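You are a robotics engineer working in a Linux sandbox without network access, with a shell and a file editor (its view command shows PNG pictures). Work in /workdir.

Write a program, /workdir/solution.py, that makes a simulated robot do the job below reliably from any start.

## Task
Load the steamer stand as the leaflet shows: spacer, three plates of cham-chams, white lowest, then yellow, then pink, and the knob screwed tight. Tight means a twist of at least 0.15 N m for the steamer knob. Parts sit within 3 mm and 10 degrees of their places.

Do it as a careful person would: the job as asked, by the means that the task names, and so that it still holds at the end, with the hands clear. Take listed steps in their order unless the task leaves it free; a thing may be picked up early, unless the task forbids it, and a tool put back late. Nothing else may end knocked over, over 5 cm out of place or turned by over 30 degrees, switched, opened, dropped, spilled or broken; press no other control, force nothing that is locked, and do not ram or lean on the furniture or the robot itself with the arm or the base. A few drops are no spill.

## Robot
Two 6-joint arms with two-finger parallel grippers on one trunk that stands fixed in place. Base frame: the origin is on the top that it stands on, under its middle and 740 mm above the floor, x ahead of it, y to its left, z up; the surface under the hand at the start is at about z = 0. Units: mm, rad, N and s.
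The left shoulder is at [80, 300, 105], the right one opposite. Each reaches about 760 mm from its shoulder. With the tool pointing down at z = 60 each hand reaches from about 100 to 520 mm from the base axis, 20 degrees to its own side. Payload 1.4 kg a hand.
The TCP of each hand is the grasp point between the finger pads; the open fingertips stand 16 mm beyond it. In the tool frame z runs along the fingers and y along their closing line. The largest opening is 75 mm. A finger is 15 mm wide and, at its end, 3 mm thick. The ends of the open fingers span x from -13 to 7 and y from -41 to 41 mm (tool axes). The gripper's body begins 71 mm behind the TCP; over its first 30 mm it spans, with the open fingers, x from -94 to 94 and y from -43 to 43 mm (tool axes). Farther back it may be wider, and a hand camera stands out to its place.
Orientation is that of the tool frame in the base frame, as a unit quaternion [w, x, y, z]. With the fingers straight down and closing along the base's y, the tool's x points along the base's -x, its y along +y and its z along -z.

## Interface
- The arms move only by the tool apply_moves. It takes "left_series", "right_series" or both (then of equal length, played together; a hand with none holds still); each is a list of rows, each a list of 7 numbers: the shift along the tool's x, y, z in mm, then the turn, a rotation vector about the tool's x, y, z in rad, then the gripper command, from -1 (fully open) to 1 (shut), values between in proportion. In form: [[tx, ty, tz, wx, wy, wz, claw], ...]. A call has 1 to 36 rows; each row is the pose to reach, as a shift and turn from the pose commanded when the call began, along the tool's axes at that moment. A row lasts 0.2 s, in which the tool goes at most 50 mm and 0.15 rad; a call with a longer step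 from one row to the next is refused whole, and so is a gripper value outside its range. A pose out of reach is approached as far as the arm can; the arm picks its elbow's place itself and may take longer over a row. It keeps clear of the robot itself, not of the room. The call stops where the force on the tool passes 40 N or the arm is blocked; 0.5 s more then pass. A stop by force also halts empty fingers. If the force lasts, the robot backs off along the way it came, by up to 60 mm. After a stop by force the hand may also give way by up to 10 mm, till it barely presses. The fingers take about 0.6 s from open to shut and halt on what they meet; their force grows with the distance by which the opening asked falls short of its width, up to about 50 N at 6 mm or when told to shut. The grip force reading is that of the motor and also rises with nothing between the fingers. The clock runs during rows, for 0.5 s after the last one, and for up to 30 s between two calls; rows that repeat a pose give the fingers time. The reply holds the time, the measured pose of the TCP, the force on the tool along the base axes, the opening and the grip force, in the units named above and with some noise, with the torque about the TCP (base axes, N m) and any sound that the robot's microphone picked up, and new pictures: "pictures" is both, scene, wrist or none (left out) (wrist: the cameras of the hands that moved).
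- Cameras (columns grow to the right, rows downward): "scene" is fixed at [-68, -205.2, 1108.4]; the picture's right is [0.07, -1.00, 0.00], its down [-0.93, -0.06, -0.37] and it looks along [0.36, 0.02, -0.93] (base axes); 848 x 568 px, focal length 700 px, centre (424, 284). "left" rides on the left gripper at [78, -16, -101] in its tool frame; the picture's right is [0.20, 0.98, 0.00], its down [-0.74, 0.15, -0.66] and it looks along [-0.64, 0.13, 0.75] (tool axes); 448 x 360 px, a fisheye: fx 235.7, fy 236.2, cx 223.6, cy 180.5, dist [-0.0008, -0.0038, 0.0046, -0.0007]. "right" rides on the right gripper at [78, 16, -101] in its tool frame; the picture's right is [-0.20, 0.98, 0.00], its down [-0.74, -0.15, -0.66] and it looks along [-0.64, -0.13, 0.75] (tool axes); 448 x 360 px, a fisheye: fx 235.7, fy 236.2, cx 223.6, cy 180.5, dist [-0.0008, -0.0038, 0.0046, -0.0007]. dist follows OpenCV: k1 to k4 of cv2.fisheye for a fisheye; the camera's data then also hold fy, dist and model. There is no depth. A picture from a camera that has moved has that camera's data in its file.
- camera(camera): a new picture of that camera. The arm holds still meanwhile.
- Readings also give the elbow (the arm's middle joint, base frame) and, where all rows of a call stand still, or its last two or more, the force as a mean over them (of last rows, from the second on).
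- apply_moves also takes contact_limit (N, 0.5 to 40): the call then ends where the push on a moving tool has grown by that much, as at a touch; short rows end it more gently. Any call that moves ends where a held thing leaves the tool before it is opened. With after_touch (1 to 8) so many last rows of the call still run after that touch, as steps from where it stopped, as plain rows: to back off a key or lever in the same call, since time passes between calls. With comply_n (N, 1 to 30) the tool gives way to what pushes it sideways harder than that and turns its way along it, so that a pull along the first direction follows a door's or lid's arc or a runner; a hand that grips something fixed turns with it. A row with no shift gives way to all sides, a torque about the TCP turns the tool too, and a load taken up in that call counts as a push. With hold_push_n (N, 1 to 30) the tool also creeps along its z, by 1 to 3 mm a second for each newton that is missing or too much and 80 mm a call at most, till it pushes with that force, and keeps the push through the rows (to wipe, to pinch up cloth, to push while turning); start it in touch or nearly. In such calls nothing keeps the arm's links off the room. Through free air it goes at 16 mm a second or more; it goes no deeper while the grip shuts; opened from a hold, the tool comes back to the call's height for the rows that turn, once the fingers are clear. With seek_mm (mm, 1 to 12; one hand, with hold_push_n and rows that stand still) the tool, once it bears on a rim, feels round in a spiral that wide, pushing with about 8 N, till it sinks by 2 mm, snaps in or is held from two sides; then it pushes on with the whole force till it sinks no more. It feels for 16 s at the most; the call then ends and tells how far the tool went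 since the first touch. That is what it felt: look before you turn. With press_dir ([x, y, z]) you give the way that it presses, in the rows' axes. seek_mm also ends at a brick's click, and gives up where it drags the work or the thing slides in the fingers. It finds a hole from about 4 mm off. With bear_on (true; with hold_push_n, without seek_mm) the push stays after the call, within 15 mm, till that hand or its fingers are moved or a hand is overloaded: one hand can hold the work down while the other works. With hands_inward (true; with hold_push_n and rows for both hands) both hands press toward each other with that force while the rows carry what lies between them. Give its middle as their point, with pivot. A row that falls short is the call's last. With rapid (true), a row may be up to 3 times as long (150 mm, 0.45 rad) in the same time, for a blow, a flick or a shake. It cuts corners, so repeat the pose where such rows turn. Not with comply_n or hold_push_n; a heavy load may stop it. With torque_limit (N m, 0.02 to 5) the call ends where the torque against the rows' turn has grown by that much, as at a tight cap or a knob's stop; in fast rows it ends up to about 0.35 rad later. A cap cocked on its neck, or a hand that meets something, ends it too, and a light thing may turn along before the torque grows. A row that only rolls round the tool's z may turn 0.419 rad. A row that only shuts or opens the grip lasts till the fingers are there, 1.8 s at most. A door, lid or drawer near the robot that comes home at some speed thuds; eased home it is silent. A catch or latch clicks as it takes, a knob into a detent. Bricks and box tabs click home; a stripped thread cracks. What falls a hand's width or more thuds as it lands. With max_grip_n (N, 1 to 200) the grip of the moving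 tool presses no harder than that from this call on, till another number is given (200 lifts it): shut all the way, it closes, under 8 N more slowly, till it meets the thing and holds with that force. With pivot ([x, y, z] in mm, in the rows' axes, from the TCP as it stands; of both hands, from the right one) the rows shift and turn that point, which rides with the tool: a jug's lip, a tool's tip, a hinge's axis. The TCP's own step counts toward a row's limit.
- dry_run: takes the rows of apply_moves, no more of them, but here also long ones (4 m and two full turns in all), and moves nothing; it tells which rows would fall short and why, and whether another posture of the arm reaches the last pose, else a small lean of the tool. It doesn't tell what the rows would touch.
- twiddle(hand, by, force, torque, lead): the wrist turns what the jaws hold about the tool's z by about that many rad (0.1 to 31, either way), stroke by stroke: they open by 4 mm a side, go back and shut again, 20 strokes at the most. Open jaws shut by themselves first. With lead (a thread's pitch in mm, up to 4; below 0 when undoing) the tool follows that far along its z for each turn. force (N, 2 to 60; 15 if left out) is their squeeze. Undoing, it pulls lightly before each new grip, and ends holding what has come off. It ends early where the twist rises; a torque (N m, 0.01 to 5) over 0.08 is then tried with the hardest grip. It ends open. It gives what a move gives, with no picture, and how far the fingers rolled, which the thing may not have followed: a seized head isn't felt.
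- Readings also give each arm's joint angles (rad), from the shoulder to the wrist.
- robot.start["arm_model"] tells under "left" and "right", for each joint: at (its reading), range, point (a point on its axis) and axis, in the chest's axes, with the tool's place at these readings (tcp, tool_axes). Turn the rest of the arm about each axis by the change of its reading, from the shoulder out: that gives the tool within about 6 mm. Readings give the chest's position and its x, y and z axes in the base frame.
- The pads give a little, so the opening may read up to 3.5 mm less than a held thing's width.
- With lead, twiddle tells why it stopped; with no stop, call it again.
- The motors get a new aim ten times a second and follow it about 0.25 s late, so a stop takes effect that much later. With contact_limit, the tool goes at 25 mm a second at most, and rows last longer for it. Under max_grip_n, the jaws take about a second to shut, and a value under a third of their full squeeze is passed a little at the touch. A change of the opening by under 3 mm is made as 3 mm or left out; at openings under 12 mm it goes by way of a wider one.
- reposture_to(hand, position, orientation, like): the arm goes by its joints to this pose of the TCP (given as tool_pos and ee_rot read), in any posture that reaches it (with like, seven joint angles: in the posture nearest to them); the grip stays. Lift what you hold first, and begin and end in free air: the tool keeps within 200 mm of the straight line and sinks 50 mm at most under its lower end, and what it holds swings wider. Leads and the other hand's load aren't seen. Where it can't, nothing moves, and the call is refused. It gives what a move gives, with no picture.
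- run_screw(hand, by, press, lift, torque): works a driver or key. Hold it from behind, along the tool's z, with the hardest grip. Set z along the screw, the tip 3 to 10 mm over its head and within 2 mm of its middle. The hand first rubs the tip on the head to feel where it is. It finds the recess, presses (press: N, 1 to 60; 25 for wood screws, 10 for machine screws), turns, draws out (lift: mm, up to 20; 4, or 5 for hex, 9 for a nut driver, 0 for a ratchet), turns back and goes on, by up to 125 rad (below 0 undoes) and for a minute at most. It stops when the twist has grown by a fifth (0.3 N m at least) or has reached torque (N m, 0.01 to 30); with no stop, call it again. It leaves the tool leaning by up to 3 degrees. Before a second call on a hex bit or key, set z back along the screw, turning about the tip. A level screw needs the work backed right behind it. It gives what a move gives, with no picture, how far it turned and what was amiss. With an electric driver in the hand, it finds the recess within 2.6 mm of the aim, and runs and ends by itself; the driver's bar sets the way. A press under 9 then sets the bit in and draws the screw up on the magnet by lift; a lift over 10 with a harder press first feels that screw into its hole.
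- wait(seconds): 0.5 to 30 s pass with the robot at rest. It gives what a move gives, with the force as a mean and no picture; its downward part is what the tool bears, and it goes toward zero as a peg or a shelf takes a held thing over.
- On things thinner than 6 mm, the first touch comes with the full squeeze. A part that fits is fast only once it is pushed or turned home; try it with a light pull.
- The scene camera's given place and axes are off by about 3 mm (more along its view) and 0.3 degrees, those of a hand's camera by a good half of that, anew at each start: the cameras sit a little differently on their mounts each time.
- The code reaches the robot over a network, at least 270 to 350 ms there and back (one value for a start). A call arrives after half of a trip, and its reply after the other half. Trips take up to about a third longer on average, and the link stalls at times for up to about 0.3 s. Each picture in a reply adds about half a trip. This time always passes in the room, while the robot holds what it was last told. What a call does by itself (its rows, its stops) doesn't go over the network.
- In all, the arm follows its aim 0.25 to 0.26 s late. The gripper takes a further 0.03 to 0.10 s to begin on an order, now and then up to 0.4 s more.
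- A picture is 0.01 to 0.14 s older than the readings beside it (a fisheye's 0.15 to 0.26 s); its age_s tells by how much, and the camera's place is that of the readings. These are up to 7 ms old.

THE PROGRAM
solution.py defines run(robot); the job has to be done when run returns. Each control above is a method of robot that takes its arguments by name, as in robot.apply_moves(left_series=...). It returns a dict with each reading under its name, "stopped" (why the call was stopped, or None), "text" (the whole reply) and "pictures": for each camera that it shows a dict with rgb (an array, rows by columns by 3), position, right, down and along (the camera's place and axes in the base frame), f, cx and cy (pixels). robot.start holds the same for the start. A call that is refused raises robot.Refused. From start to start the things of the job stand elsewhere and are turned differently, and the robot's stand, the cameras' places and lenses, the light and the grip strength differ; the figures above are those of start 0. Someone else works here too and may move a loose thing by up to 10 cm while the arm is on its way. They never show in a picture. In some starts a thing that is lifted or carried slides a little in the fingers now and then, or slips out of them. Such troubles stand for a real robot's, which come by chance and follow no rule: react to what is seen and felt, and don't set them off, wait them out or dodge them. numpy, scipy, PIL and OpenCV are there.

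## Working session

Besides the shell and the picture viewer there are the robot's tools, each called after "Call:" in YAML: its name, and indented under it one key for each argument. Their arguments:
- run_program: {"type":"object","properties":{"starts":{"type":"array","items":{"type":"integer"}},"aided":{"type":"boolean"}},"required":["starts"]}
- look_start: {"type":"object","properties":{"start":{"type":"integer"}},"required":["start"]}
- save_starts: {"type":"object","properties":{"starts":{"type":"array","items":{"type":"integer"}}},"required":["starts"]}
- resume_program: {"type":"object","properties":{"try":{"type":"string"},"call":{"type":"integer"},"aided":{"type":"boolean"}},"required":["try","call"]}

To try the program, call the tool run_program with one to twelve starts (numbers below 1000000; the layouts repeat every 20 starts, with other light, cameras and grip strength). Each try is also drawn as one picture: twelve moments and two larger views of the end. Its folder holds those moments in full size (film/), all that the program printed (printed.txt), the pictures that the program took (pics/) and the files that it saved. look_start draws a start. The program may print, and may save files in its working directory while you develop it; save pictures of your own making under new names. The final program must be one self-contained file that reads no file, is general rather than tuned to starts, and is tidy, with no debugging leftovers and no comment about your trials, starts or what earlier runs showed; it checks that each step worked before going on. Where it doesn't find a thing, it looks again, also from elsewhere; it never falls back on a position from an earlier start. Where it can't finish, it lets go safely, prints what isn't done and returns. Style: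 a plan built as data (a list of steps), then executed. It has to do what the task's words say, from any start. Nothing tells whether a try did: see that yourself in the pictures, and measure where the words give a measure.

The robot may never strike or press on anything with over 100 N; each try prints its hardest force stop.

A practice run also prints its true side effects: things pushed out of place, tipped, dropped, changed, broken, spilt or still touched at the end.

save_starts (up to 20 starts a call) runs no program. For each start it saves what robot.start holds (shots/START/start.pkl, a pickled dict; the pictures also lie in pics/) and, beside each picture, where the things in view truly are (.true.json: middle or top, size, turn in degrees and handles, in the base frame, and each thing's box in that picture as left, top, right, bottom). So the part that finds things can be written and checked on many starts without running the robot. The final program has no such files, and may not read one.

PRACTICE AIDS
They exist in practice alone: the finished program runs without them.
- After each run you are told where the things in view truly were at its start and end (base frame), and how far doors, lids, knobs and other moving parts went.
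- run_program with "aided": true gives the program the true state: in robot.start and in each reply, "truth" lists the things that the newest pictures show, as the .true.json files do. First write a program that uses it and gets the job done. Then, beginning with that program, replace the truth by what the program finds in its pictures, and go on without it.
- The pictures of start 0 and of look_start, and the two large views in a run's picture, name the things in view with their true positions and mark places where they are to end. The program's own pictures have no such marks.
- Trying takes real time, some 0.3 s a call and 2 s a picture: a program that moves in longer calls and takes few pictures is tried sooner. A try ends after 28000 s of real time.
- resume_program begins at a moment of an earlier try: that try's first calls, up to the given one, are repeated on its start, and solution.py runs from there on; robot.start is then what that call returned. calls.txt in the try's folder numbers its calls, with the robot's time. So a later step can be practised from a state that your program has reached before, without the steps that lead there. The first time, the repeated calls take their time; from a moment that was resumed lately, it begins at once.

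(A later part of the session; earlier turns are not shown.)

```bash
cd /workdir/dev; cat src/a_kin.py src/b_room.py src/c_arm.py
```

```text
import copy
import math
from collections import namedtuple

import cv2
import numpy as np
from scipy import ndimage
from scipy.sparse.csgraph import dijkstra
from scipy.spatial.transform import Rotation

rad = np.radians
norm = np.linalg.norm
UP = np.array([0.0, 0.0, 1.0])
QUARTER = math.pi / 2


class Setback(Exception):
    """A step did not work, but may at another attempt."""


class Stuck(Exception):
    """The job cannot be carried on."""


# ---------------------------------------------------------------- poses (most take arrays of them)

def rot(vector):
    return Rotation.from_rotvec(np.array(vector, float)).as_matrix()


def spin(axis, angle):
    R = np.zeros(np.shape(angle) + (3, 3))
    i, j = (axis + 1) % 3, (axis + 2) % 3
    R[..., axis, axis] = 1
    R[..., i, i] = R[..., j, j] = np.cos(angle)
    R[..., j, i] = np.sin(angle)
    R[..., i, j] = -R[..., j, i]
    return R


def pose(position=(0, 0, 0), axes=np.eye(3)):
    T = np.zeros(np.broadcast_shapes(np.shape(position)[:-1], axes.shape[:-2]) + (4, 4))
    T[..., :3, :3], T[..., :3, 3], T[..., 3, 3] = axes, position, 1
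    return T


def inverse(T):
    back = np.swapaxes(T[..., :3, :3], -1, -2)
    return pose(-(back @ T[..., :3, 3:])[..., 0], back)


def carry(T, points):
    return np.asarray(points, float) @ np.swapaxes(T[..., :3, :3], -1, -2) + (
        T[:3, 3] if T.ndim == 2 else T[..., None, :3, 3])


def shifted(T, by):
    return pose(T[..., :3, 3] + by, T[..., :3, :3])


def upright(position, yaw=0.0):
    return pose(position, spin(2, yaw))


def nudged(T, by):
    """T shifted by by[:3] and turned about its own origin by the rotation vector by[3:]."""
    return pose(T[..., :3, 3] + by[..., :3], rot(by[..., 3:]) @ T[..., :3, :3])


def difference(A, B):
    """The nudge that takes B to A."""
    turn = A[..., :3, :3] @ np.swapaxes(B[..., :3, :3], -1, -2)
    return np.concatenate([A[..., :3, 3] - B[..., :3, 3], Rotation.from_matrix(turn).as_rotvec()], -1)


def yaw_of(T):
    return np.arctan2(T[..., 1, 0], T[..., 0, 0])


def lean_of(T):
    return math.acos(np.clip(T[2, 2], -1, 1))


def wrap(angle, period=2 * math.pi):
    return (angle + period / 2) % period - period / 2


def flat(angle):
    return np.stack([np.cos(angle), np.sin(angle), 0.0 * angle], -1)


def unit(vectors):
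    return vectors / (norm(vectors, axis=-1, keepdims=True) + 1e-12)


def gap(a, b):
    return norm(np.asarray(a)[..., :2] - np.asarray(b)[..., :2], axis=-1)


def grid(*values):
    return np.stack(np.meshgrid(*values, indexing="ij"), -1).reshape(-1, len(values)).astype(float)


def circle(radius, height, count):
    outward = flat(np.arange(count) * 2 * math.pi / count)
    return radius * outward + height * UP, outward


def hand_axes(heading, tilt, bank=0.0):
    """Fingers down, tipped toward `heading` by `tilt`; the closing line dips by `bank`."""
    return spin(2, heading) @ spin(0, bank) @ spin(1, -tilt) @ np.diag([-1.0, 1.0, -1.0])


# ---------------------------------------------------------------- the arm's geometry

FOOT = {"left": np.array([60.0, 300.0, 105.0]), "right": np.array([60.0, -300.0, 105.0])}
LINKS = np.array([[20, 0, 0], [0, 0, 264], [245, 0, 60], [73.9, 0, 0], [0, 0, 0], [166.4, 0, -44]])
AXES = (2, 1, 1, 1, 2, 0)
FLANGE = np.array([[0, 0, 1], [0, 1, 0], [-1, 0, 0]], float)
LOWEST = np.array([-2.5, -1.45, -1.02, -1.5, -1.5, -2.03])
HIGHEST = np.array([2.5, 2.0, 1.40, 1.52, 1.5, 2.03])


def chain(foot, q):
    """The tool's pose, and each joint's place and axis."""
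    p, R = np.broadcast_to(foot[:3, 3], q.shape[:-1] + (3,)), foot[:3, :3]
    places, axes = [], []
    for k, (axis, link) in enumerate(zip(AXES, LINKS)):
        R = R @ spin(axis, q[..., k])
        places.append(p)
        axes.append(R[..., axis])
        p = p + R @ link
    return pose(p, R @ FLANGE), np.stack(places, -2), np.stack(axes, -2)


def joints_for(foot, T):
    """Joint angles with the elbow up; NaN where the arm is too short."""
    T = inverse(foot) @ T
    wrist = T[..., :3, 3] - LINKS[5, 0] * T[..., :3, 2] + LINKS[5, 2] * T[..., :3, 0]
    swing = np.arctan2(wrist[..., 1], wrist[..., 0])
    M = spin(2, -swing) @ T[..., :3, :3] @ FLANGE.T
    pitch = wrap(np.arctan2(-M[..., 2, 0], M[..., 0, 0]) - QUARTER) + QUARTER
    out = np.hypot(wrist[..., 0], wrist[..., 1]) - LINKS[0, 0] - LINKS[3, 0] * np.cos(pitch)
    high = wrist[..., 2] + LINKS[3, 0] * np.sin(pitch)
    upper, fore, span = LINKS[1, 2], norm(LINKS[2]), np.hypot(out, high)
    span = np.where((span > 30) & (span < upper + fore), span, np.nan)
    shoulder = np.arctan2(out, high) - np.arccos((upper**2 + span**2 - fore**2) / (2 * upper * span))
    elbow = (math.pi - np.arccos((upper**2 + fore**2 - span**2) / (2 * upper * fore))
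             - math.atan2(LINKS[2, 0], LINKS[2, 2]))
    return np.stack([swing, shoulder, elbow, pitch - shoulder - elbow,
                     np.arcsin(np.clip(M[..., 1, 0], -1, 1)), np.arctan2(-M[..., 1, 2], M[..., 1, 1])], -1)


def gravity_torques(q, load):
    """What each joint bears (N m), with `load` kg at the tool."""
    T, places, axes = chain(np.eye(4), q)
    p, x, z = np.moveaxis(places, -2, 0), T[..., :3, 0], T[..., :3, 2]
    weights = [(1, 1.47, (p[1] + p[2]) / 2), (2, 0.98, (p[2] + p[3]) / 2), (3, 0.47, 0.3 * p[3] + 0.7 * p[4]),
               (4, 0.40, p[4] + 15 * z), (5, 0.55, p[4] + 85 * z + 4 * x), (5, np.array(load)[..., None], T[..., :3, 3])]
    return sum(9.81 * mass * levers(centre, places, axes) * (np.arange(6) <= k) for k, mass, centre in weights)


def levers(point, places, axes):
    """The torque at each joint (N m) of one newton that pulls straight down at the point."""
    return np.cross(point[..., None, :] - places, axes)[..., 2] / 1000


def hand_spheres(side, opening):
    """The gripper and its camera as spheres (x, y, z, radius) in the tool frame."""
    spheres, outward = [], -1 if side == "left" else 1
    for z in (14.5, 10.5, 5.5, 0, -8, -18, -30, -42):
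        r = np.interp(z, (-50, -5, 16), (15, 3.5, 1.4))
        back, front = -6 - 1.27 * (16 - z) + 1.3 * r, 7.5 - r
        spare = np.interp(z, (-40, 5), (4, 0))
        for x in np.linspace(back, front, 2 + int((front - back) / max(1.8 * r, 5))):
            spheres += [(x, sign * (opening / 2 + r), z, r + spare) for sign in (1, -1)]
    spheres += [(x, y, -72, 21) for x in (-78, -55, -31, -8) for y in (-28, 0, 28)]
    spheres += [(-44, 0, z, 37) for z in (-105, -135, -166)]
    spheres += [(x, outward * 0.13 * (x + 44), -113, 13) for x in (0, 15, 30, 45, 60)]
    return np.array(spheres + [(85, outward * 17, -109, 23)])


def link_spheres(places, along=np.array([1.5, 1.75, 2, 2.25, 2.5, 2.75, 3, 3.5])):
    """The upper arm, forearm and wrist as spheres: their centres and radii."""
    k, share = along.astype(int), along[:, None] % 1
    return places[..., k, :] * (1 - share) + places[..., k + 1, :] * share, np.full(len(k), 45.0)


# ---------------------------------------------------------------- the things and the room

PLATE_RIM, PLATE_TOP, POCKET_FLOOR, POCKET_OUT, HUB_HEIGHT = 80.0, 10.2, 3.2, 46.0, 40.0
BASE_RIM, SPACER_SEAT, ROD_TOP, STUD_TOP = 60.0, 11.0, 152.0, 168.0
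SLEEVE_RADIUS, SPACER_HEIGHT, BORE_HALF = 9.0, 24.0, 4.2
KNOB_RADIUS, KNOB_HEIGHT = 16.0, 32.0
SWEET_HALVES = np.array([23.0, 12.0, 10.0])
BOARD_HALF, BOARD_TOP = 120.0, 12.0

# The ways a cham-cham can lie, as rolls about its length, and the height of its middle in each.
ROLLS, ROLL_HEIGHTS = rad([0, 47, -47, 90]), np.array([10.0, 11.7, 11.7, 12.0])

# Each kind as cylinders (radius, bottom, top) about its own z; a cham-cham is a capsule about its x.
CYLINDERS = {
    "stand": [(BASE_RIM, 0, 9), (5.7, 0, STUD_TOP)],
    "plate": [(PLATE_RIM, 0, PLATE_TOP), (SLEEVE_RADIUS, 0, HUB_HEIGHT)],
    "spacer": [(SLEEVE_RADIUS, 0, SPACER_HEIGHT)],
    "knob": [(KNOB_RADIUS, 0, KNOB_HEIGHT)],
    "stack": [(PLATE_RIM, 33, 140), (KNOB_RADIUS, 0, 190)],
}


def turned(*rings):
    """Points on a round part, from rings of (radius, height)."""
    return np.vstack([circle(radius, height, 36)[0] for radius, height in rings])


def sweet_cloud():
    """Points on a cham-cham, a blunt ellipsoid."""
    along, around = grid(np.linspace(-QUARTER, QUARTER, 29), np.arange(28) * math.pi / 14).T
    way = np.c_[np.sin(along), np.cos(along) * np.cos(around), np.cos(along) * np.sin(around)]
    return way / norm(np.c_[way[:, 0], norm(way[:, 1:], 2.3, axis=1)], 2.5, axis=1)[:, None] * SWEET_HALVES


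CLOUDS = {
    "sweet": sweet_cloud(),
    "spacer": turned((SLEEVE_RADIUS, 0), (SLEEVE_RADIUS, SPACER_HEIGHT)),
    "knob": turned((13, 16), (15.6, 18.5), (15.6, 29), (13, KNOB_HEIGHT)),
    "neck": turned((9.8, 0), (9.8, 16)),
}


def outside(across, along):
    """Signed distance from a corner, given the distances from its two sides."""
    return np.hypot(np.maximum(across, 0), np.maximum(along, 0)) + np.minimum(np.maximum(across, along), 0)


class Landmark:
    """A place where something rests for a while; sightings of it also calibrate the arms."""

    def __init__(self, T, height=0.0, doubt=0.2):
        self.place, self.height, self.doubt = np.array([*T[:2, 3], height, yaw_of(T)]), height, doubt

    @property
    def T(self):
        return upright(self.place[:3], self.place[3])


class Thing:
    """It rests at its `mark`, or is held, or sits at its `seat` in the stand's frame (`seats`: as measured)."""

    def __init__(self, kind, T, colour=None):
        self.kind, self.colour, self.T = kind, colour, T
        self.mark, self.seat, self.seats = None, None, []
        self.bed, self.askew, self.votes = 0.0, False, np.zeros(len(ROLLS))

    def __str__(self):
        return f"{self.colour} cham-cham" if self.colour else self.kind

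    @property
    def at(self):
        return self.T[:3, 3]

    @property
    def stacked(self):
        return self.seat is not None

    @property
    def roll(self):
        return 0.0 if self.askew else ROLLS[self.votes.argmax()]

    @property
    def roll_is_sure(self):
        return np.diff(np.sort(self.votes))[-1] >= 12

    def distance(self, points):
        x, y, z = np.moveaxis(carry(inverse(self.T), points), -1, 0)
        if self.kind == "sweet":
            return np.sqrt(np.maximum(np.abs(x) - 11, 0)**2 + y**2 + (1.15 * z)**2) - 12
        if self.kind == "board":
            return outside(outside(np.abs(x) - BOARD_HALF, np.abs(y) - BOARD_HALF), z - BOARD_TOP + 4)
        out = np.hypot(x, y)
        return np.min([outside(out - r, np.maximum(low - z, z - high)) for r, low, high in CYLINDERS[self.kind]], 0)

    def parts(self):
        """The convex clouds of points that make it up."""
        if self.kind == "sweet":
            return [carry(self.T, CLOUDS["sweet"][::5])]
        return [carry(self.T, turned((r, low), (r, high))) for r, low, high in CYLINDERS.get(self.kind, ())]

    def spheres(self):
        if self.kind == "sweet":
            return np.array([(x, 0, 0, 11) for x in (-12, 0, 12)], float)
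        r, low, high = CYLINDERS[self.kind][-1]
        core = [(0, 0, z, r + 1) for z in np.arange(low + r, high, r)]
        r, low, high = CYLINDERS[self.kind][0]
        disc = [(*(out * flat(a))[:2], high / 2, 7) for out in np.arange(r - 6, 20, -18)
                for a in np.linspace(0, 2 * math.pi, int(out / 2.5), endpoint=False)]
        return np.array(core + disc, float)


class Room:
    """What the arms must keep clear of: the things, the walls, low clutter and upright cards."""

    CELL, CLUTTER, FAR = 4.0, 50.0, 505.0
    SPOTS = grid(np.arange(-100, 800, CELL), np.arange(-900, 1000, CELL), [0]).reshape(225, 475, 3)

    def __init__(self):
        self.things, self.arms, self.found_at = [], [], []
        self.left_wall, self.back_wall = 420.0, 740.0
        by_a_foot = np.min([gap(self.SPOTS, foot) for foot in FOOT.values()], 0) < 130
        self.heights = np.where(by_a_foot, 0, STUD_TOP + 4)
        self.to_cards = self.FAR - self.SPOTS[..., 0]

    def all(self, kind, colour=None):
        return [t for t in self.things if t.kind == kind and colour in (None, t.colour)]

    def one(self, kind):
        return next(iter(self.all(kind)), None)

    def loose(self, kind=None, colour=None):
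        return [t for t in self.things if t.kind not in ("stand", "board") and t.mark
                and kind in (None, t.kind) and colour in (None, t.colour)]

    def stacked(self, kind, colour=None):
        return [t for t in self.all(kind, colour) if t.stacked]

    @property
    def top(self):
        return max(self.stacked("plate"), key=lambda plate: plate.seat[2, 3], default=None)

    @property
    def next_seat(self):
        """The height at which the next part will sit on the rod."""
        return SPACER_SEAT + SPACER_HEIGHT * len(self.stacked("spacer")) + HUB_HEIGHT * len(self.stacked("plate"))

    def off_board(self, points):
        """How far outside the board's edge the points lie."""
        if not (board := self.one("board")):
            return np.full(np.shape(points)[:-1], 999.0)
        return outside(*np.moveaxis(np.abs(carry(inverse(board.T), points))[..., :2] - BOARD_HALF, -1, 0))

    def lay(self, thing):
        """Work out what a resting thing lies on, and so how high it is."""
        off = self.off_board(carry(thing.T, [(0, 0, 0), (-12, 0, 0), (12, 0, 0)]))
        thing.bed = BOARD_TOP * (off[0] < -4)
        thing.askew = thing.kind == "sweet" and off[0] >= -4 and off.min() < 17
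        height = thing.bed + (ROLL_HEIGHTS[thing.votes.argmax()] if thing.kind == "sweet" else 0)
        thing.mark.height, thing.mark.doubt = (13.0, 3.0) if thing.askew else (height, 0.5 if thing.kind == "sweet" else 0.2)

    def put(self, thing, T):
        thing.T, thing.seat, thing.mark = T, None, Landmark(T, T[2, 3])
        self.lay(thing)

    def stack(self, thing, seat):
        thing.T, thing.seat, thing.mark = self.one("stand").T @ seat, seat, None

    def cells(self, points):
        index = np.round((points - self.SPOTS[0, 0]) / self.CELL).astype(int)
        return tuple(np.clip(index[..., k], 0, self.SPOTS.shape[k] - 1) for k in (0, 1))

    def clearance(self, points, radii, skip=(), floor=0.0):
        """The least gap between each set of spheres and the room. The cards lean back."""
        x, y, z = np.moveaxis(points, -1, 0)
        ground = self.heights[self.cells(points)]
        cards = np.maximum(self.to_cards[self.cells(points - z[..., None] * (0.2, 0, 0))], z - 280)
        free = np.min([z - floor, self.left_wall - y, self.back_wall - x, np.hypot(x, y) - 55,
                       np.where(ground > 0, z - ground, 99), cards], 0)
        low, high = points.reshape(-1, 3).min(0), points.reshape(-1, 3).max(0)
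        for thing in self.things:
            reach = 80 + {"board": 170, "stand": 170, "stack": 190, "plate": 80}.get(thing.kind, 32)
            if thing not in skip and (thing.at > low - reach).all() and (thing.at < high + reach).all():
                free = np.minimum(free, thing.distance(points))
        return (free - radii).min(-1)
< truncated lines 373-423 >
...)
        self.motors = joints_for(pose(FOOT[self.side]), self.read)

    @property
    def foot(self):
        return pose(FOOT[self.side] + self.errors[FOOT_SHIFT], rot([*self.errors[FOOT_TILT], 0]))

    @property
    def eye(self):
        return nudged(self.told_eye, np.r_[self.errors[EYE_SHIFT], self.errors[EYE_TURN]])

    @property
    def load(self):
        return MASS.get(self.held.kind, 0.02) if self.held else 0.0

    @property
    def state(self):
        return self.motors, np.clip(self.swing - self.motors[0], -SWING_PLAY, SWING_PLAY), self.load

    def give(self, q, load):
        """By how much the links lie beyond the motors' readings, and the torques that cause it."""
        torques = gravity_torques(q, load)
        give = np.zeros_like(q) + self.errors[ZERO]
        give[..., 1:5] += self.errors[FLEX] * torques[..., 1:5]
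        give[..., 3:5] += WRIST_PLAY * np.tanh(torques[..., 3:5] / 0.05)
        return give, torques

    def joints(self, motors, slack, load):
        give, torques = self.give(motors + self.errors[ZERO], load)
        return motors + give + np.multiply.outer(slack, np.eye(6)[0]), torques

    @property
    def q(self):
        return self.joints(*self.state)[0]

    @property
    def T(self):
        return chain(self.foot, self.q)[0]

    def reach(self, T):
        return joints_for(self.foot, T)

    def leeway(self, q):
        """How far the joints are from their limits; negative where they can't get there."""
        zero = self.errors[ZERO]
        least = np.minimum(q - LOWEST - np.maximum(zero, 0), HIGHEST + np.minimum(zero + 0.02, zero) - q)
        return np.nan_to_num(np.minimum(least, HIGHEST + 0.03 - q).min(-1), nan=-1.0)

    # -- keeping clear

    def spheres(self, q, opening, cargo=None):
        T, places, _ = chain(self.foot, q)
        hand = hand_spheres(self.side, opening)
        if cargo:
            shape = cargo[0].spheres()
            hand = np.vstack([hand, np.c_[carry(cargo[1], shape[:, :3]), shape[:, 3]]])
        links, radii = link_spheres(places)
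        return np.concatenate([carry(T, hand[:, :3]), links], -2), np.r_[hand[:, 3], radii]

    def clearance(self, q, opening=None, skip=(), floor=0.0, cargo=None):
        """The least gap to the room, the arm's own foot and the other arm at rest; -99 where out of reach."""
        q = np.atleast_2d(q)
        free, valid = np.full(len(q), -99.0), self.leeway(q) > 0
        if not valid.any():
            return free
        points, radii = self.spheres(q[valid], self.opening if opening is None else opening, cargo)
        least = self.room.clearance(points, radii, (*skip, self.held), floor)
        for arm in self.room.arms:
            count = len(radii) - 8 * (arm is self)
            post = outside(gap(points[:, :count], FOOT[arm.side]) - 45, points[:, :count, 2] - 150)
            least = np.minimum(least, (post - radii[:count]).min(-1))
            if arm is not self:
                theirs, sizes = arm.spheres(arm.reach(arm.rest), WIDEST)
                mine, theirs, sizes = radii > 6, theirs[sizes > 12], sizes[sizes > 12] + 15
                apart = norm(points[:, mine, None] - theirs, axis=-1) - radii[mine, None] - sizes
                least = np.minimum(least, apart.min((1, 2)))
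        free[valid] = least
        return free

    def travel_clearance(self, q):
        return self.clearance(q, floor=TRAVEL_FLOOR, cargo=self.held and (self.held, self.hold))

    def route(self, goal):
        """Joint angles to pass through on a clear way to the goal (a lazy road map)."""
        start = self.q
        start = np.where(self.leeway(start) > 0, start, self.inside(start))
        ends = self.travel_clearance(np.array([start, goal]))
        for count in (0, 120, 400):
            share = np.clip(self.rng.uniform(-0.8, 1.8, (count, 1)) + self.rng.normal(0, 0.25, (count, 6)), 0, 1)
            lift = self.rng.random((count, 1)) * (self.rng.random((count, 6)) * [1, -0.9, -0.9, 1, 0, 0]
                                                  - [0.5, 0, -0.2, 0.5, 0, 0])
            nodes = self.inside(start + share * (goal - start) + lift * (1 + count / 400))
            nodes = np.vstack([start, goal, nodes[self.travel_clearance(nodes) > TRAVEL_GAP + 3]])
            lengths = norm((nodes[:, None] - nodes) * JOINT_REACH, axis=-1) + 30
            passed = set()
            for _ in range(300):
                before = dijkstra(lengths, indices=1, return_predecessors=True)[1]
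                if before[0] < 0:
                    break
                way = [0]
                while way[-1] != 1:
                    way.append(before[way[-1]])
                for a, b in zip(way, way[1:]):
                    if (a, b) not in passed:
                        t = np.linspace(0, 1, 2 + int(lengths[a, b] / 12))
                        q = nodes[a] + t[:, None] * (nodes[b] - nodes[a])
                        from_ends = norm((q[:, None] - nodes[:2]) * JOINT_REACH, axis=-1)
                        needed = np.minimum((ends - 1.5 + 0.1 * from_ends).min(1), TRAVEL_GAP)
                        if (self.travel_clearance(q) < needed).any():
                            lengths[a, b] = lengths[b, a] = 0
                            break
                        passed.add((a, b))
                else:
                    return nodes[way]
        raise Setback(f"no clear way for the {self.side} arm")

    def inside(self, q):
        zero = self.errors[ZERO]
        return np.clip(q, LOWEST + np.maximum(zero, 0) + 0.005, HIGHEST + np.minimum(zero, 0.03) - 0.005)

    # -- moving

    def send(self, path, push=0.0, **options):
        """Play true joint angles, a row each, pushing down with `push` N. Tells whether they were played out.
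        The command leads each joint by what friction and play take up."""
        path = np.array(path)
        give, torques = self.give(path, self.load)
        bands = FRICTION + FRICTION_PER_TORQUE * np.abs(torques)
        lead, leads = -self.state[1] * np.eye(6)[0], []
        for step, band in zip(np.diff(path, axis=0, prepend=self.q[None]), bands):
            lead = np.clip(lead + LEAD_GAIN * step, -band, band)
            leads.append(lead)
        tools, places, axes = chain(self.foot, path)
        flex = levers(tools[:, :3, 3], places, axes) * (np.reshape(push, (-1, 1)) - 9.81 * self.load) / STIFFNESS
        return self.send_aims(chain(pose(FOOT[self.side]), path - give + leads + flex)[0], **options)

    def send_aims(self, aims, **options):
        steps, last, self.parked = [], self.aim, False
        for aim in aims:
            step = difference(aim, last)
            count = 1 + int(max(norm(step[:3]) / 48, norm(step[3:]) / 0.145))
            steps += [nudged(last, step * (k + 1) / count) for k in range(count)]
            last = aim
        for first in range(0, len(steps), 36):
            part = np.array(steps[first:first + 36])
            claw = np.full(len(part), 1 - 2 * self.width / WIDEST)
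            rows = np.c_[difference(inverse(self.aim) @ part, np.eye(4)), claw].tolist()
            reply = self.robot.apply_moves(**{f"{self.side}_series": rows}, max_grip_n=self.squeeze, **options)
            self.note(reply)
            self.aim = part[-1]
            if reply["stopped"] or "out of reach" in reply["text"]:
                self.take_stock()
                return False
            for swing in joints_for(pose(FOOT[self.side]), part)[:, 0]:
                self.swing = np.clip(self.swing, swing - SWING_PLAY - DEAD_BAND, swing + SWING_PLAY + DEAD_BAND)
            self.swing = self.motors[0] + self.state[1]
        return True

    def take_stock(self):
        """After a move that was cut short, make the commanded pose the one where the hand is."""
        self.aim = self.read
        try:
            self.note(self.robot.reposture_to(hand=self.side, position=self.reply[f"{self.side}_tool_pos"],
                                              orientation=self.reply[f"{self.side}_ee_rot"]))
        except self.robot.Refused:
            pass
        self.swing = self.motors[0] + self.state[1]

    def travel(self, T, pace=1.0):
        goal = self.reach(T)
        if self.leeway(goal) < 0:
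            raise Setback(f"a pose is out of the {self.side} arm's reach")
        way, path = self.route(goal), []
        for a, b in zip(way, way[1:]):
            tools = chain(self.foot, a + np.linspace(0, 1, 9)[:, None] * (b - a))[0]
            steps = norm(difference(tools[1:], tools[:-1]).reshape(-1, 2, 3), axis=2) / (27, 0.082)
            path += list(a + eased(2 + int(8 * steps.max() / pace))[:, None] * (b - a))
        if not self.send(path):
            raise Setback(f"the {self.side} arm was held up on its way")

    def park(self):
        if not self.parked:
            self.travel(self.rest)
            self.parked = True

    def line(self, start, end, step):
        change = difference(end, start)
        count = 1 + int(max(norm(change[:3]), norm(change[3:]) * 150) / step)
        return self.reach(nudged(start, change * eased(count)[:, None]))

    def slide(self, T, step=8.0, start=None, **options):
        """Go straight to T, by about `step` mm a row."""
        path = self.line(self.T if start is None else start, T, step)
        if np.isnan(path).any():
            raise Setback(f"a straight move is out of the {self.side} arm's reach")
        return self.send(path, **options)

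    def settle(self, T, within, tries):
        """Nudge the hand until it is truly at T. Returns the shift that is left."""
        goal = aim = self.reach(T)
        for attempt in range(tries + 1):
            miss = difference(T, self.T)
            if attempt == tries or np.isnan(goal).any() or norm(miss * [1, 1, 0.6, 30, 30, 20]) < within:
                return miss[:3]
            aim = aim + 0.15 * (goal - self.q)
            self.send([aim])

    def grip(self, width, squeeze=None, rows=2):
        """Set the opening (mm); with 0 the fingers shut on what is there with `squeeze` N."""
        self.width, self.squeeze = width, squeeze or self.squeeze
        self.send_aims([self.aim] * rows)
        return self.opening

    def look(self):
        self.send_aims([self.aim], pictures="wrist")
        picture = self.reply["pictures"][self.side]
        axes = camera_of(picture)[:3, :3] @ self.told_eye[:3, :3].T
        self.motors = joints_for(pose(FOOT[self.side]), pose(self.read[:3, 3], axes))
        if self.held:
            self.held.T = self.T @ self.hold
        return View(picture, self)


# ---------------------------------------------------------------- calibration

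Sighting = namedtuple("Sighting", "arm state mark seen weight height period")


class Calibration:
    """Fits both arms' errors and the landmarks' places to all sightings so far."""

    def __init__(self, arms):
        self.arms, self.sightings = arms, []

    def add(self, view, mark, T, spread, height, period):
        """`view` showed something at T, with that covariance, which sits `height` above the landmark."""
        spread = spread + np.diag(np.r_[0.3, 0.3, 0.3, rad([0.15, 0.15, 0.15])]**2)
        weight = np.linalg.cholesky(np.linalg.inv(spread)).T
        self.sightings.append(Sighting(view.arm, view.state, mark, inverse(view.T) @ T, weight, height, period))

    @staticmethod
    def slopes(arm, states, seen=None):
        """Where poses in the arm's camera (else its tool) lie, and how that changes with each error."""
        q, torques = arm.joints(*map(np.array, zip(*states)))
        tool, places, axes = chain(arm.foot, q)
        T = tool if seen is None else tool @ arm.eye @ seen

        def turning(about, points):
            moved = np.cross(about, T[:, None, :3, 3] - points)
            return np.swapaxes(np.concatenate(np.broadcast_arrays(moved, about), -1), 1, 2)

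        J = np.zeros((len(q), 6, len(USUAL)))
        J[..., ZERO] = turning(axes, places)
        J[..., FLEX] = J[..., 1:5] * torques[:, None, 1:5]
        J[:, :3, FOOT_SHIFT] = np.eye(3)
        J[..., FOOT_TILT] = turning(np.eye(3)[:2], places[:, :1])
        if seen is not None:
            J[:, :3, EYE_SHIFT] = tool[:, :3, :3]
            J[..., EYE_TURN] = turning(np.swapaxes(tool[:, :3, :3], 1, 2), (tool @ arm.eye)[:, None, :3, 3])
        return T, J

    def priors(self, arm):
        """Errors are near the usual, and small in the tool's place where the arm began."""
        T, J = self.slopes(arm, [(arm.first_motors, 0.0, 0.0)])
        off = T[0, :3, 3] - chain(pose(FOOT[arm.side]), arm.first_motors)[0][:3, 3]
        return np.r_[(arm.errors - USUAL) / STRAY, off / 2.5], np.vstack([np.diag(1 / STRAY), J[0, :3] / 2.5])

    def misses(self, arm, sightings, tolerance):
        """The weighted misses of an arm's sightings, and their slopes by its errors and the landmark's place."""
        _, states, marks, seen, weight, heights, periods = zip(*sightings)
        T, J = self.slopes(arm, states, np.array(seen))
        places = np.array([mark.place for mark in marks])
        yaws = yaw_of(T) - wrap(yaw_of(T) - places[:, 3], np.array(periods))
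        miss = np.array(weight) @ difference(T, upright(places[:, :3] + np.outer(heights, UP), yaws))[..., None]
        trust = 1 / np.sqrt(1 + (norm(miss, axis=1, keepdims=True) / tolerance)**2)
        J = np.concatenate([J, np.tile(-np.eye(6)[:, [0, 1, 2, 5]], (len(J), 1, 1))], -1)
        return trust * miss, trust * np.array(weight) @ J

    def solve(self, tolerances=(30, 4, 4)):
        n, marks = len(USUAL), list(dict.fromkeys(sighting.mark for sighting in self.sightings))
        column = {arm: np.arange(n) + n * k for k, arm in enumerate(self.arms)}
        column |= {mark: np.arange(4) + n * len(self.arms) + 4 * k for k, mark in enumerate(marks)}
        size = n * len(self.arms) + 4 * len(marks)
        for tolerance in tolerances:
            normal, pull = 1e-6 * np.eye(size), np.zeros(size)
            for mark in marks:
                k = column[mark][2]
                normal[k, k], pull[k] = mark.doubt**-2, (mark.height - mark.place[2]) / mark.doubt**2
            for arm in self.arms:
                miss, J = self.priors(arm)
                normal[np.ix_(column[arm], column[arm])] += J.T @ J
                pull[column[arm]] -= J.T @ miss
                if sightings := [sighting for sighting in self.sightings if sighting.arm is arm]:
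                    miss, J = self.misses(arm, sightings, tolerance)
                    columns = np.array([np.r_[column[arm], column[sighting.mark]] for sighting in sightings])
                    np.add.at(normal, (columns[:, :, None], columns[:, None]), np.swapaxes(J, 1, 2) @ J)
                    np.add.at(pull, columns, -(J * miss).sum(1))
            step = np.linalg.solve(normal, pull)
            for arm in self.arms:
                arm.errors += step[column[arm]]
            for mark in marks:
                mark.place += step[column[mark]]
```

```bash
cd /workdir/dev; sed -n 1,55p src/c_arm.py; cat src/d_view.py
```

```text
# ---------------------------------------------------------------- an arm

# How an arm differs from its readings: joint zeros, shift and tilt of its foot, shift and turn of its
# camera, and the flex per N m of the four joints that bear weight. What is usual, and how far it strays.
ZERO, FOOT_SHIFT, FOOT_TILT, EYE_SHIFT, EYE_TURN, FLEX = (
    slice(a, b) for a, b in ((0, 6), (6, 9), (9, 11), (11, 14), (14, 17), (17, 21)))
USUAL = np.r_[np.zeros(6), 0, 0, -2, rad([0, -0.9]), np.zeros(6), rad([0.065, 0.1, 0.3, 0.5])]
STRAY = np.r_[rad([0.7, 0.7, 0.9, 3, 2, 4]), 15, 10, 6, rad([0.3, 0.4]), 1.5, 1.5, 1.5, rad([0.15] * 3),
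              rad([0.02, 0.06, 0.12, 0.2])]
SWING_PLAY, WRIST_PLAY, DEAD_BAND = rad(0.125), rad(0.07), rad(0.45)
MASS = {"plate": 0.1, "stand": 0.3}
WIDEST, TRAVEL_FLOOR, TRAVEL_GAP = 75.0, 36.0, 10.0
JOINT_REACH = np.array([400, 350, 300, 200, 170, 110.0])
STIFFNESS = np.array([80, 80, 80, 10, 10, 10.0])
FRICTION, FRICTION_PER_TORQUE, LEAD_GAIN = rad([0.28, 0.12, 0.08, 0.14, 0.16, 0.16]), rad(0.025), 2.5


def camera_of(picture):
    u, _, vt = np.linalg.svd(np.array([picture["right"], picture["down"], picture["along"]], float).T)
    return pose(picture["position"], u @ vt)


def eased(count):
    """Shares of a way that start and end gently."""
    t = np.arange(1, count + 1) / count
    return t - 0.12 * np.sin(2 * math.pi * t)


class Arm:
    """Moves one arm. Poses and joint angles are the true ones, as far as the calibration knows them."""

    def __init__(self, robot, side, room):
        self.robot, self.side, self.room = robot, side, room
        self.errors = USUAL.copy()
        self.held, self.hold = None, None
        self.width, self.squeeze = WIDEST, 200
        self.rng = np.random.default_rng(0)
        self.note(robot.start)
        self.aim, self.swing = self.read, self.motors[0]
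        self.first_motors, self.parked = self.motors, False
        self.rest = pose(FOOT[side] + (230, 0, 130), hand_axes(0, rad(30)))
        self.told_eye = inverse(self.read) @ camera_of(robot.start["pictures"][side])

    # -- from readings to the truth and back

    def note(self, reply):
        w, x, y, z = reply[f"{self.side}_ee_rot"]
        self.reply, self.opening = reply, reply[f"{self.side}_opening"]
        self.read = pose(reply[f"{self.side}_tool_pos"], Rotation.from_quat([x, y, z, w]).as_matrix())
        self.motors = joints_for(pose(FOOT[self.side]), self.read)

    @property
    def foot(self):


# ---------------------------------------------------------------- pictures

FINGER = np.array([(8, -1, 17), (-8, -1, 17), (8, 4, 17), (9, 7, -5), (9, 30, -50), (9, 0, -55),
                   (-90, 1, -48), (-90, 30, -48)], float)


def blur(image, sigma):
    return cv2.GaussianBlur(image, (0, 0), sigma)


class View:
    """A picture from a hand's camera, and where it was taken from."""

    def __init__(self, picture, arm):
        self.lens, self.arm, self.state = picture, arm, arm.state
        self.rgb = picture["rgb"].astype("float32")
        self.soft = blur(self.rgb, 0.6)
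        self.logs = np.log(self.soft + 10)
        smooth = np.log(blur(self.rgb, 1.0) + 6)
        self.green = smooth[..., 1] - np.maximum(smooth[..., 0], (smooth[..., 0] + smooth[..., 2]) / 2)
        self.tints = np.dstack([self.logs[..., 1], 2 * self.green])
        bright = np.log(self.rgb.mean(2) + 8)
        self.specks = blur(bright, 1.8) - blur(bright, 0.8)
        self.rough = np.hypot(*np.gradient(blur(bright, 0.8)))
        self.seen = {}
        self.update()
        self.free = self.past_the_robot(arm.opening)
        greens = self.green[(self.free > 0) & (self.green > 0.22)]
        self.table = np.clip((self.green - 0.42 * (np.median(greens) if greens.size else 0.4)) / 0.1 + 0.5, 0, 1)

    def update(self):
        """Take up the newest calibration."""
        self.tool = chain(self.arm.foot, self.arm.joints(*self.state)[0])[0]
        self.T = self.tool @ self.arm.eye
        self.at = self.T[:3, 3]

    def place(self, thing):
        """Where this picture showed the thing; None if it didn't."""
        return self.T @ self.seen[thing] if thing in self.seen else None

    def past_the_robot(self, opening):
        """A mask of the pixels in which no part of the robot stands."""
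        rows, columns = np.indices(self.green.shape)
        free = (np.hypot(columns - self.lens["cx"], rows - self.lens["cy"]) < 245).astype("uint8")
        parts = [(FINGER + (0, opening / 2, 0)) * (1, sign, 1) for sign in (1, -1)]
        parts.append(grid((-90, 9), (-opening / 2 - 32, opening / 2 + 32), (-46, -140)))
        share = np.linspace(0, 1, 8)[:, None, None, None]
        for part in parts:
            self.hide(free, carry(self.tool, (part[:, None] * share + part * (1 - share)).reshape(-1, 3)))
        for foot in (*FOOT.values(), np.zeros(3)):
            self.hide(free, turned((42, 0), (42, 70), (42, 140)) + foot * (1, 1, 0))
        return cv2.erode(free, np.ones((5, 5), "uint8"), borderValue=0)

    def hide(self, mask, points):
        ahead = unit(points - self.at) @ self.T[:3, 2] > 0.1
        if ahead.sum() > 2:
            cv2.fillConvexPoly(mask, cv2.convexHull(np.round(self.project(points[ahead])).astype("int32")), 0)

    def without(self, things, before=None):
        """The same view with the things masked out, or only those parts that may hide the point `before`."""
        view = copy.copy(self)
        view.free = self.free.copy()
        for part in (part for thing in things for part in thing.parts()):
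            middle = part.mean(0)
            if before is None or part[:, 2].min() > before[2] or (
                    part[:, 2].max() > before[2] and gap(middle, self.at) < gap(before, self.at)):
                self.hide(view.free, part + 1.5 * unit(part - middle))
        return view

    def unmasked(self):
        view = copy.copy(self)
        view.free = np.ones_like(self.free)
        return view

    def bend(self, angle):
        k, square = self.lens["dist"], angle**2
        return 1 + square * (k[0] + square * (k[1] + square * (k[2] + square * k[3])))

    def project(self, points):
        X, lens = (points - self.at) @ self.T[:3, :3], self.lens
        out = np.hypot(X[..., 0], X[..., 1]) + 1e-9
        angle = np.minimum(np.arctan2(out, X[..., 2]), 1.5)
        return (lens["cx"], lens["cy"]) + X[..., :2] * (angle * self.bend(angle) / out)[..., None] * (lens["f"], lens["fy"])

    def rays(self, uv):
        lens = self.lens
        offset = (uv - (lens["cx"], lens["cy"])) / (lens["f"], lens["fy"])
        angle = norm(offset, axis=-1, keepdims=True)
        angle = angle / self.bend(angle)
        return np.concatenate([unit(offset) * np.sin(angle), np.cos(angle)], -1) @ self.T[:3, :3].T

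    def on_level(self, uv, height):
        rays = self.rays(uv)
        return self.at + rays * (height - self.at[2]) / np.minimum(rays[..., 2:], -1e-3)

    def pick(self, image, uv, order=1):
        if image.ndim == 3:
            return np.stack([self.pick(image[..., k], uv, order) for k in range(image.shape[2])], -1)
        return ndimage.map_coordinates(image, [uv[..., 1], uv[..., 0]], order=order, mode="nearest")

    def shows(self, uv):
        return self.pick(self.free, uv, 0) > 0

    def overhead(self, points, steepest=25):
        """The pixels of points on the table, and which of them show from at least that many degrees above."""
        uv = self.project(points)
        return uv, self.shows(uv) & (unit(self.at - points)[..., 2] > math.sin(rad(steepest)))

    def across(self, points, along, outward):
        """The pixels of points on a contour, and its normals in the picture."""
        uv = self.project(points)
        normal = unit((self.project(points + 0.1 * along) - uv)[:, ::-1] * (1, -1))
        return uv, normal * np.sign(((self.project(points + 0.1 * outward) - uv) * normal).sum(1))[:, None]

    def edges(self, image, uv, normal, width, sign):
        """The steepest rise (sign 1), fall (-1) or change of colour (0) within `width` px along each normal."""
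        steps = np.arange(-width - 1, width + 1.1, 0.5)
        profile = self.pick(image, uv[:, None] + normal[:, None] * steps[:, None])
        slope = profile[:, 3:-1] - profile[:, 1:-3]
        slope = sign * slope if sign else (slope * unit(profile[:, -1:] - profile[:, :1])).sum(2)
        best, row = slope[:, 1:-1].argmax(1) + 1, np.arange(len(uv))
        a, b, c = (slope[row, best + k] for k in (-1, 0, 1))
        found = uv + normal * (steps[best + 2] + 0.25 * np.clip((a - c) / np.minimum(a - 2 * b + c, -1e-9), -2, 2))[:, None]
        return found, b * ((b >= a) & (b >= c) & self.shows(found))

    def spots(self, uv, width):
        """The darkest speck within `width` px of each pixel."""
        steps = np.arange(-width, width + 0.01, 0.125)
        around = grid(steps, steps)
        depth = self.pick(self.specks, uv[:, None] + around, 3)
        best = around[depth.argmax(1)]
        return uv + best, depth.max(1) * (np.abs(best).max(1) < width - 0.1) * self.shows(uv)


class Fit:
    """A pose fitted to features, each a point of the thing that should lie on a line in the picture."""

    def __init__(self, T, features, view, widths, guess, stray, swell=0.3, noise=0.5):
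        """features(view, T, width) gives named groups of (points, normals, pixels, 1 on an outline else 0).
        The fit starts at T. `stray` is how far the guess may be off, `swell` how far outlines may (px)."""
        firmness, swell = np.diag(np.r_[stray, swell]**-2.0), 0.0
        for width in widths:
            groups = features(view, T, width)
            X, normal, uv = (np.concatenate([group[k] for group in groups.values()]) for k in range(3))
            names = np.concatenate([[name] * len(group[0]) for name, group in groups.items()])
            outer = np.concatenate([[group[3]] * len(group[0]) for group in groups.values()])
            for _ in range(4):
                near = nudged(T, np.eye(7, 6, -1) * 1e-4)
                misses = ((view.project(carry(near, X)) - uv) * normal).sum(-1)
                miss, J = misses[0] + swell * outer, np.c_[(misses[1:] - misses[0]).T * 1e4, outer]
                weight = 1 / (1 + (miss / max(0.5, width / 4))**2) / noise**2
                spread = np.linalg.inv(J.T @ (weight[:, None] * J) + firmness)
                step = -spread @ (J.T @ (weight * miss) + firmness @ np.r_[off_guess(T, guess), swell])
                T, swell = nudged(T, step[:6]), swell + step[6]
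        self.T, self.at, self.spread, self.plain = T, T[:3, 3], spread[:6, :6], False
        self.score = np.exp(-2 * miss**2).sum() - swell**2 * firmness[6, 6]
        self.met = {name: int((np.abs(miss[np.flatnonzero(names.astype(str) == name)]) < 0.8).sum()) for name in groups}

    def turn_within(self, angle):
        self.spread[5, 5] = angle**2
        return self


def off_guess(T, guess):
    """The shift and lean of T from the guess; its turn about its own axis is left to the features."""
    return np.r_[T[:3, 3] - guess[:3, 3], np.cross(guess[:3, 2], T[:3, 2])]


def fourfold(points):
    return np.vstack([points @ spin(2, k * QUARTER).T for k in range(4)])


def level_edge(view, T, shape, image, width, sign, least, outline=0):
    """Features on an edge that runs level in the thing's own frame."""
    X, outward = shape
    uv, normal = view.across(carry(T, X), np.cross(UP, outward) @ T[:3, :3].T, outward @ T[:3, :3].T)
    found, strength = view.edges(image, uv, normal, width, sign)
    keep = strength > least
    return X[keep], normal[keep], found[keep], outline


def silhouette(view, T, cloud, count, image, width, least):
    """Features on the outline of a convex cloud."""
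    X, uv, normal = outline(view, T, cloud, count)
    found, strength = view.edges(image, uv, normal, width, 0)
    keep = strength > least
    return X[keep], normal[keep], found[keep], 1


def loose(shift, height, lean, yaw=10.0):
    return np.array([shift, shift, height, lean, lean, yaw])


def outline(view, T, cloud, count):
    """Points on the silhouette of a convex cloud: in its own frame, as pixels, and the normals there."""
    uv = view.project(carry(T, cloud))
    ring = cv2.convexHull(uv.astype("float32"), returnPoints=False)[:, 0]
    ring = np.r_[ring, ring[0]]
    sides = np.diff(uv[ring], axis=0)
    run = np.r_[0, np.cumsum(norm(sides, axis=1))]
    at = (np.arange(count) + 0.5) * run[-1] / count
    X = np.column_stack([np.interp(at, run, values) for values in cloud[ring].T])
    return X, view.project(carry(T, X)), unit(sides[np.searchsorted(run, at) - 1, ::-1] * (1, -1))
```

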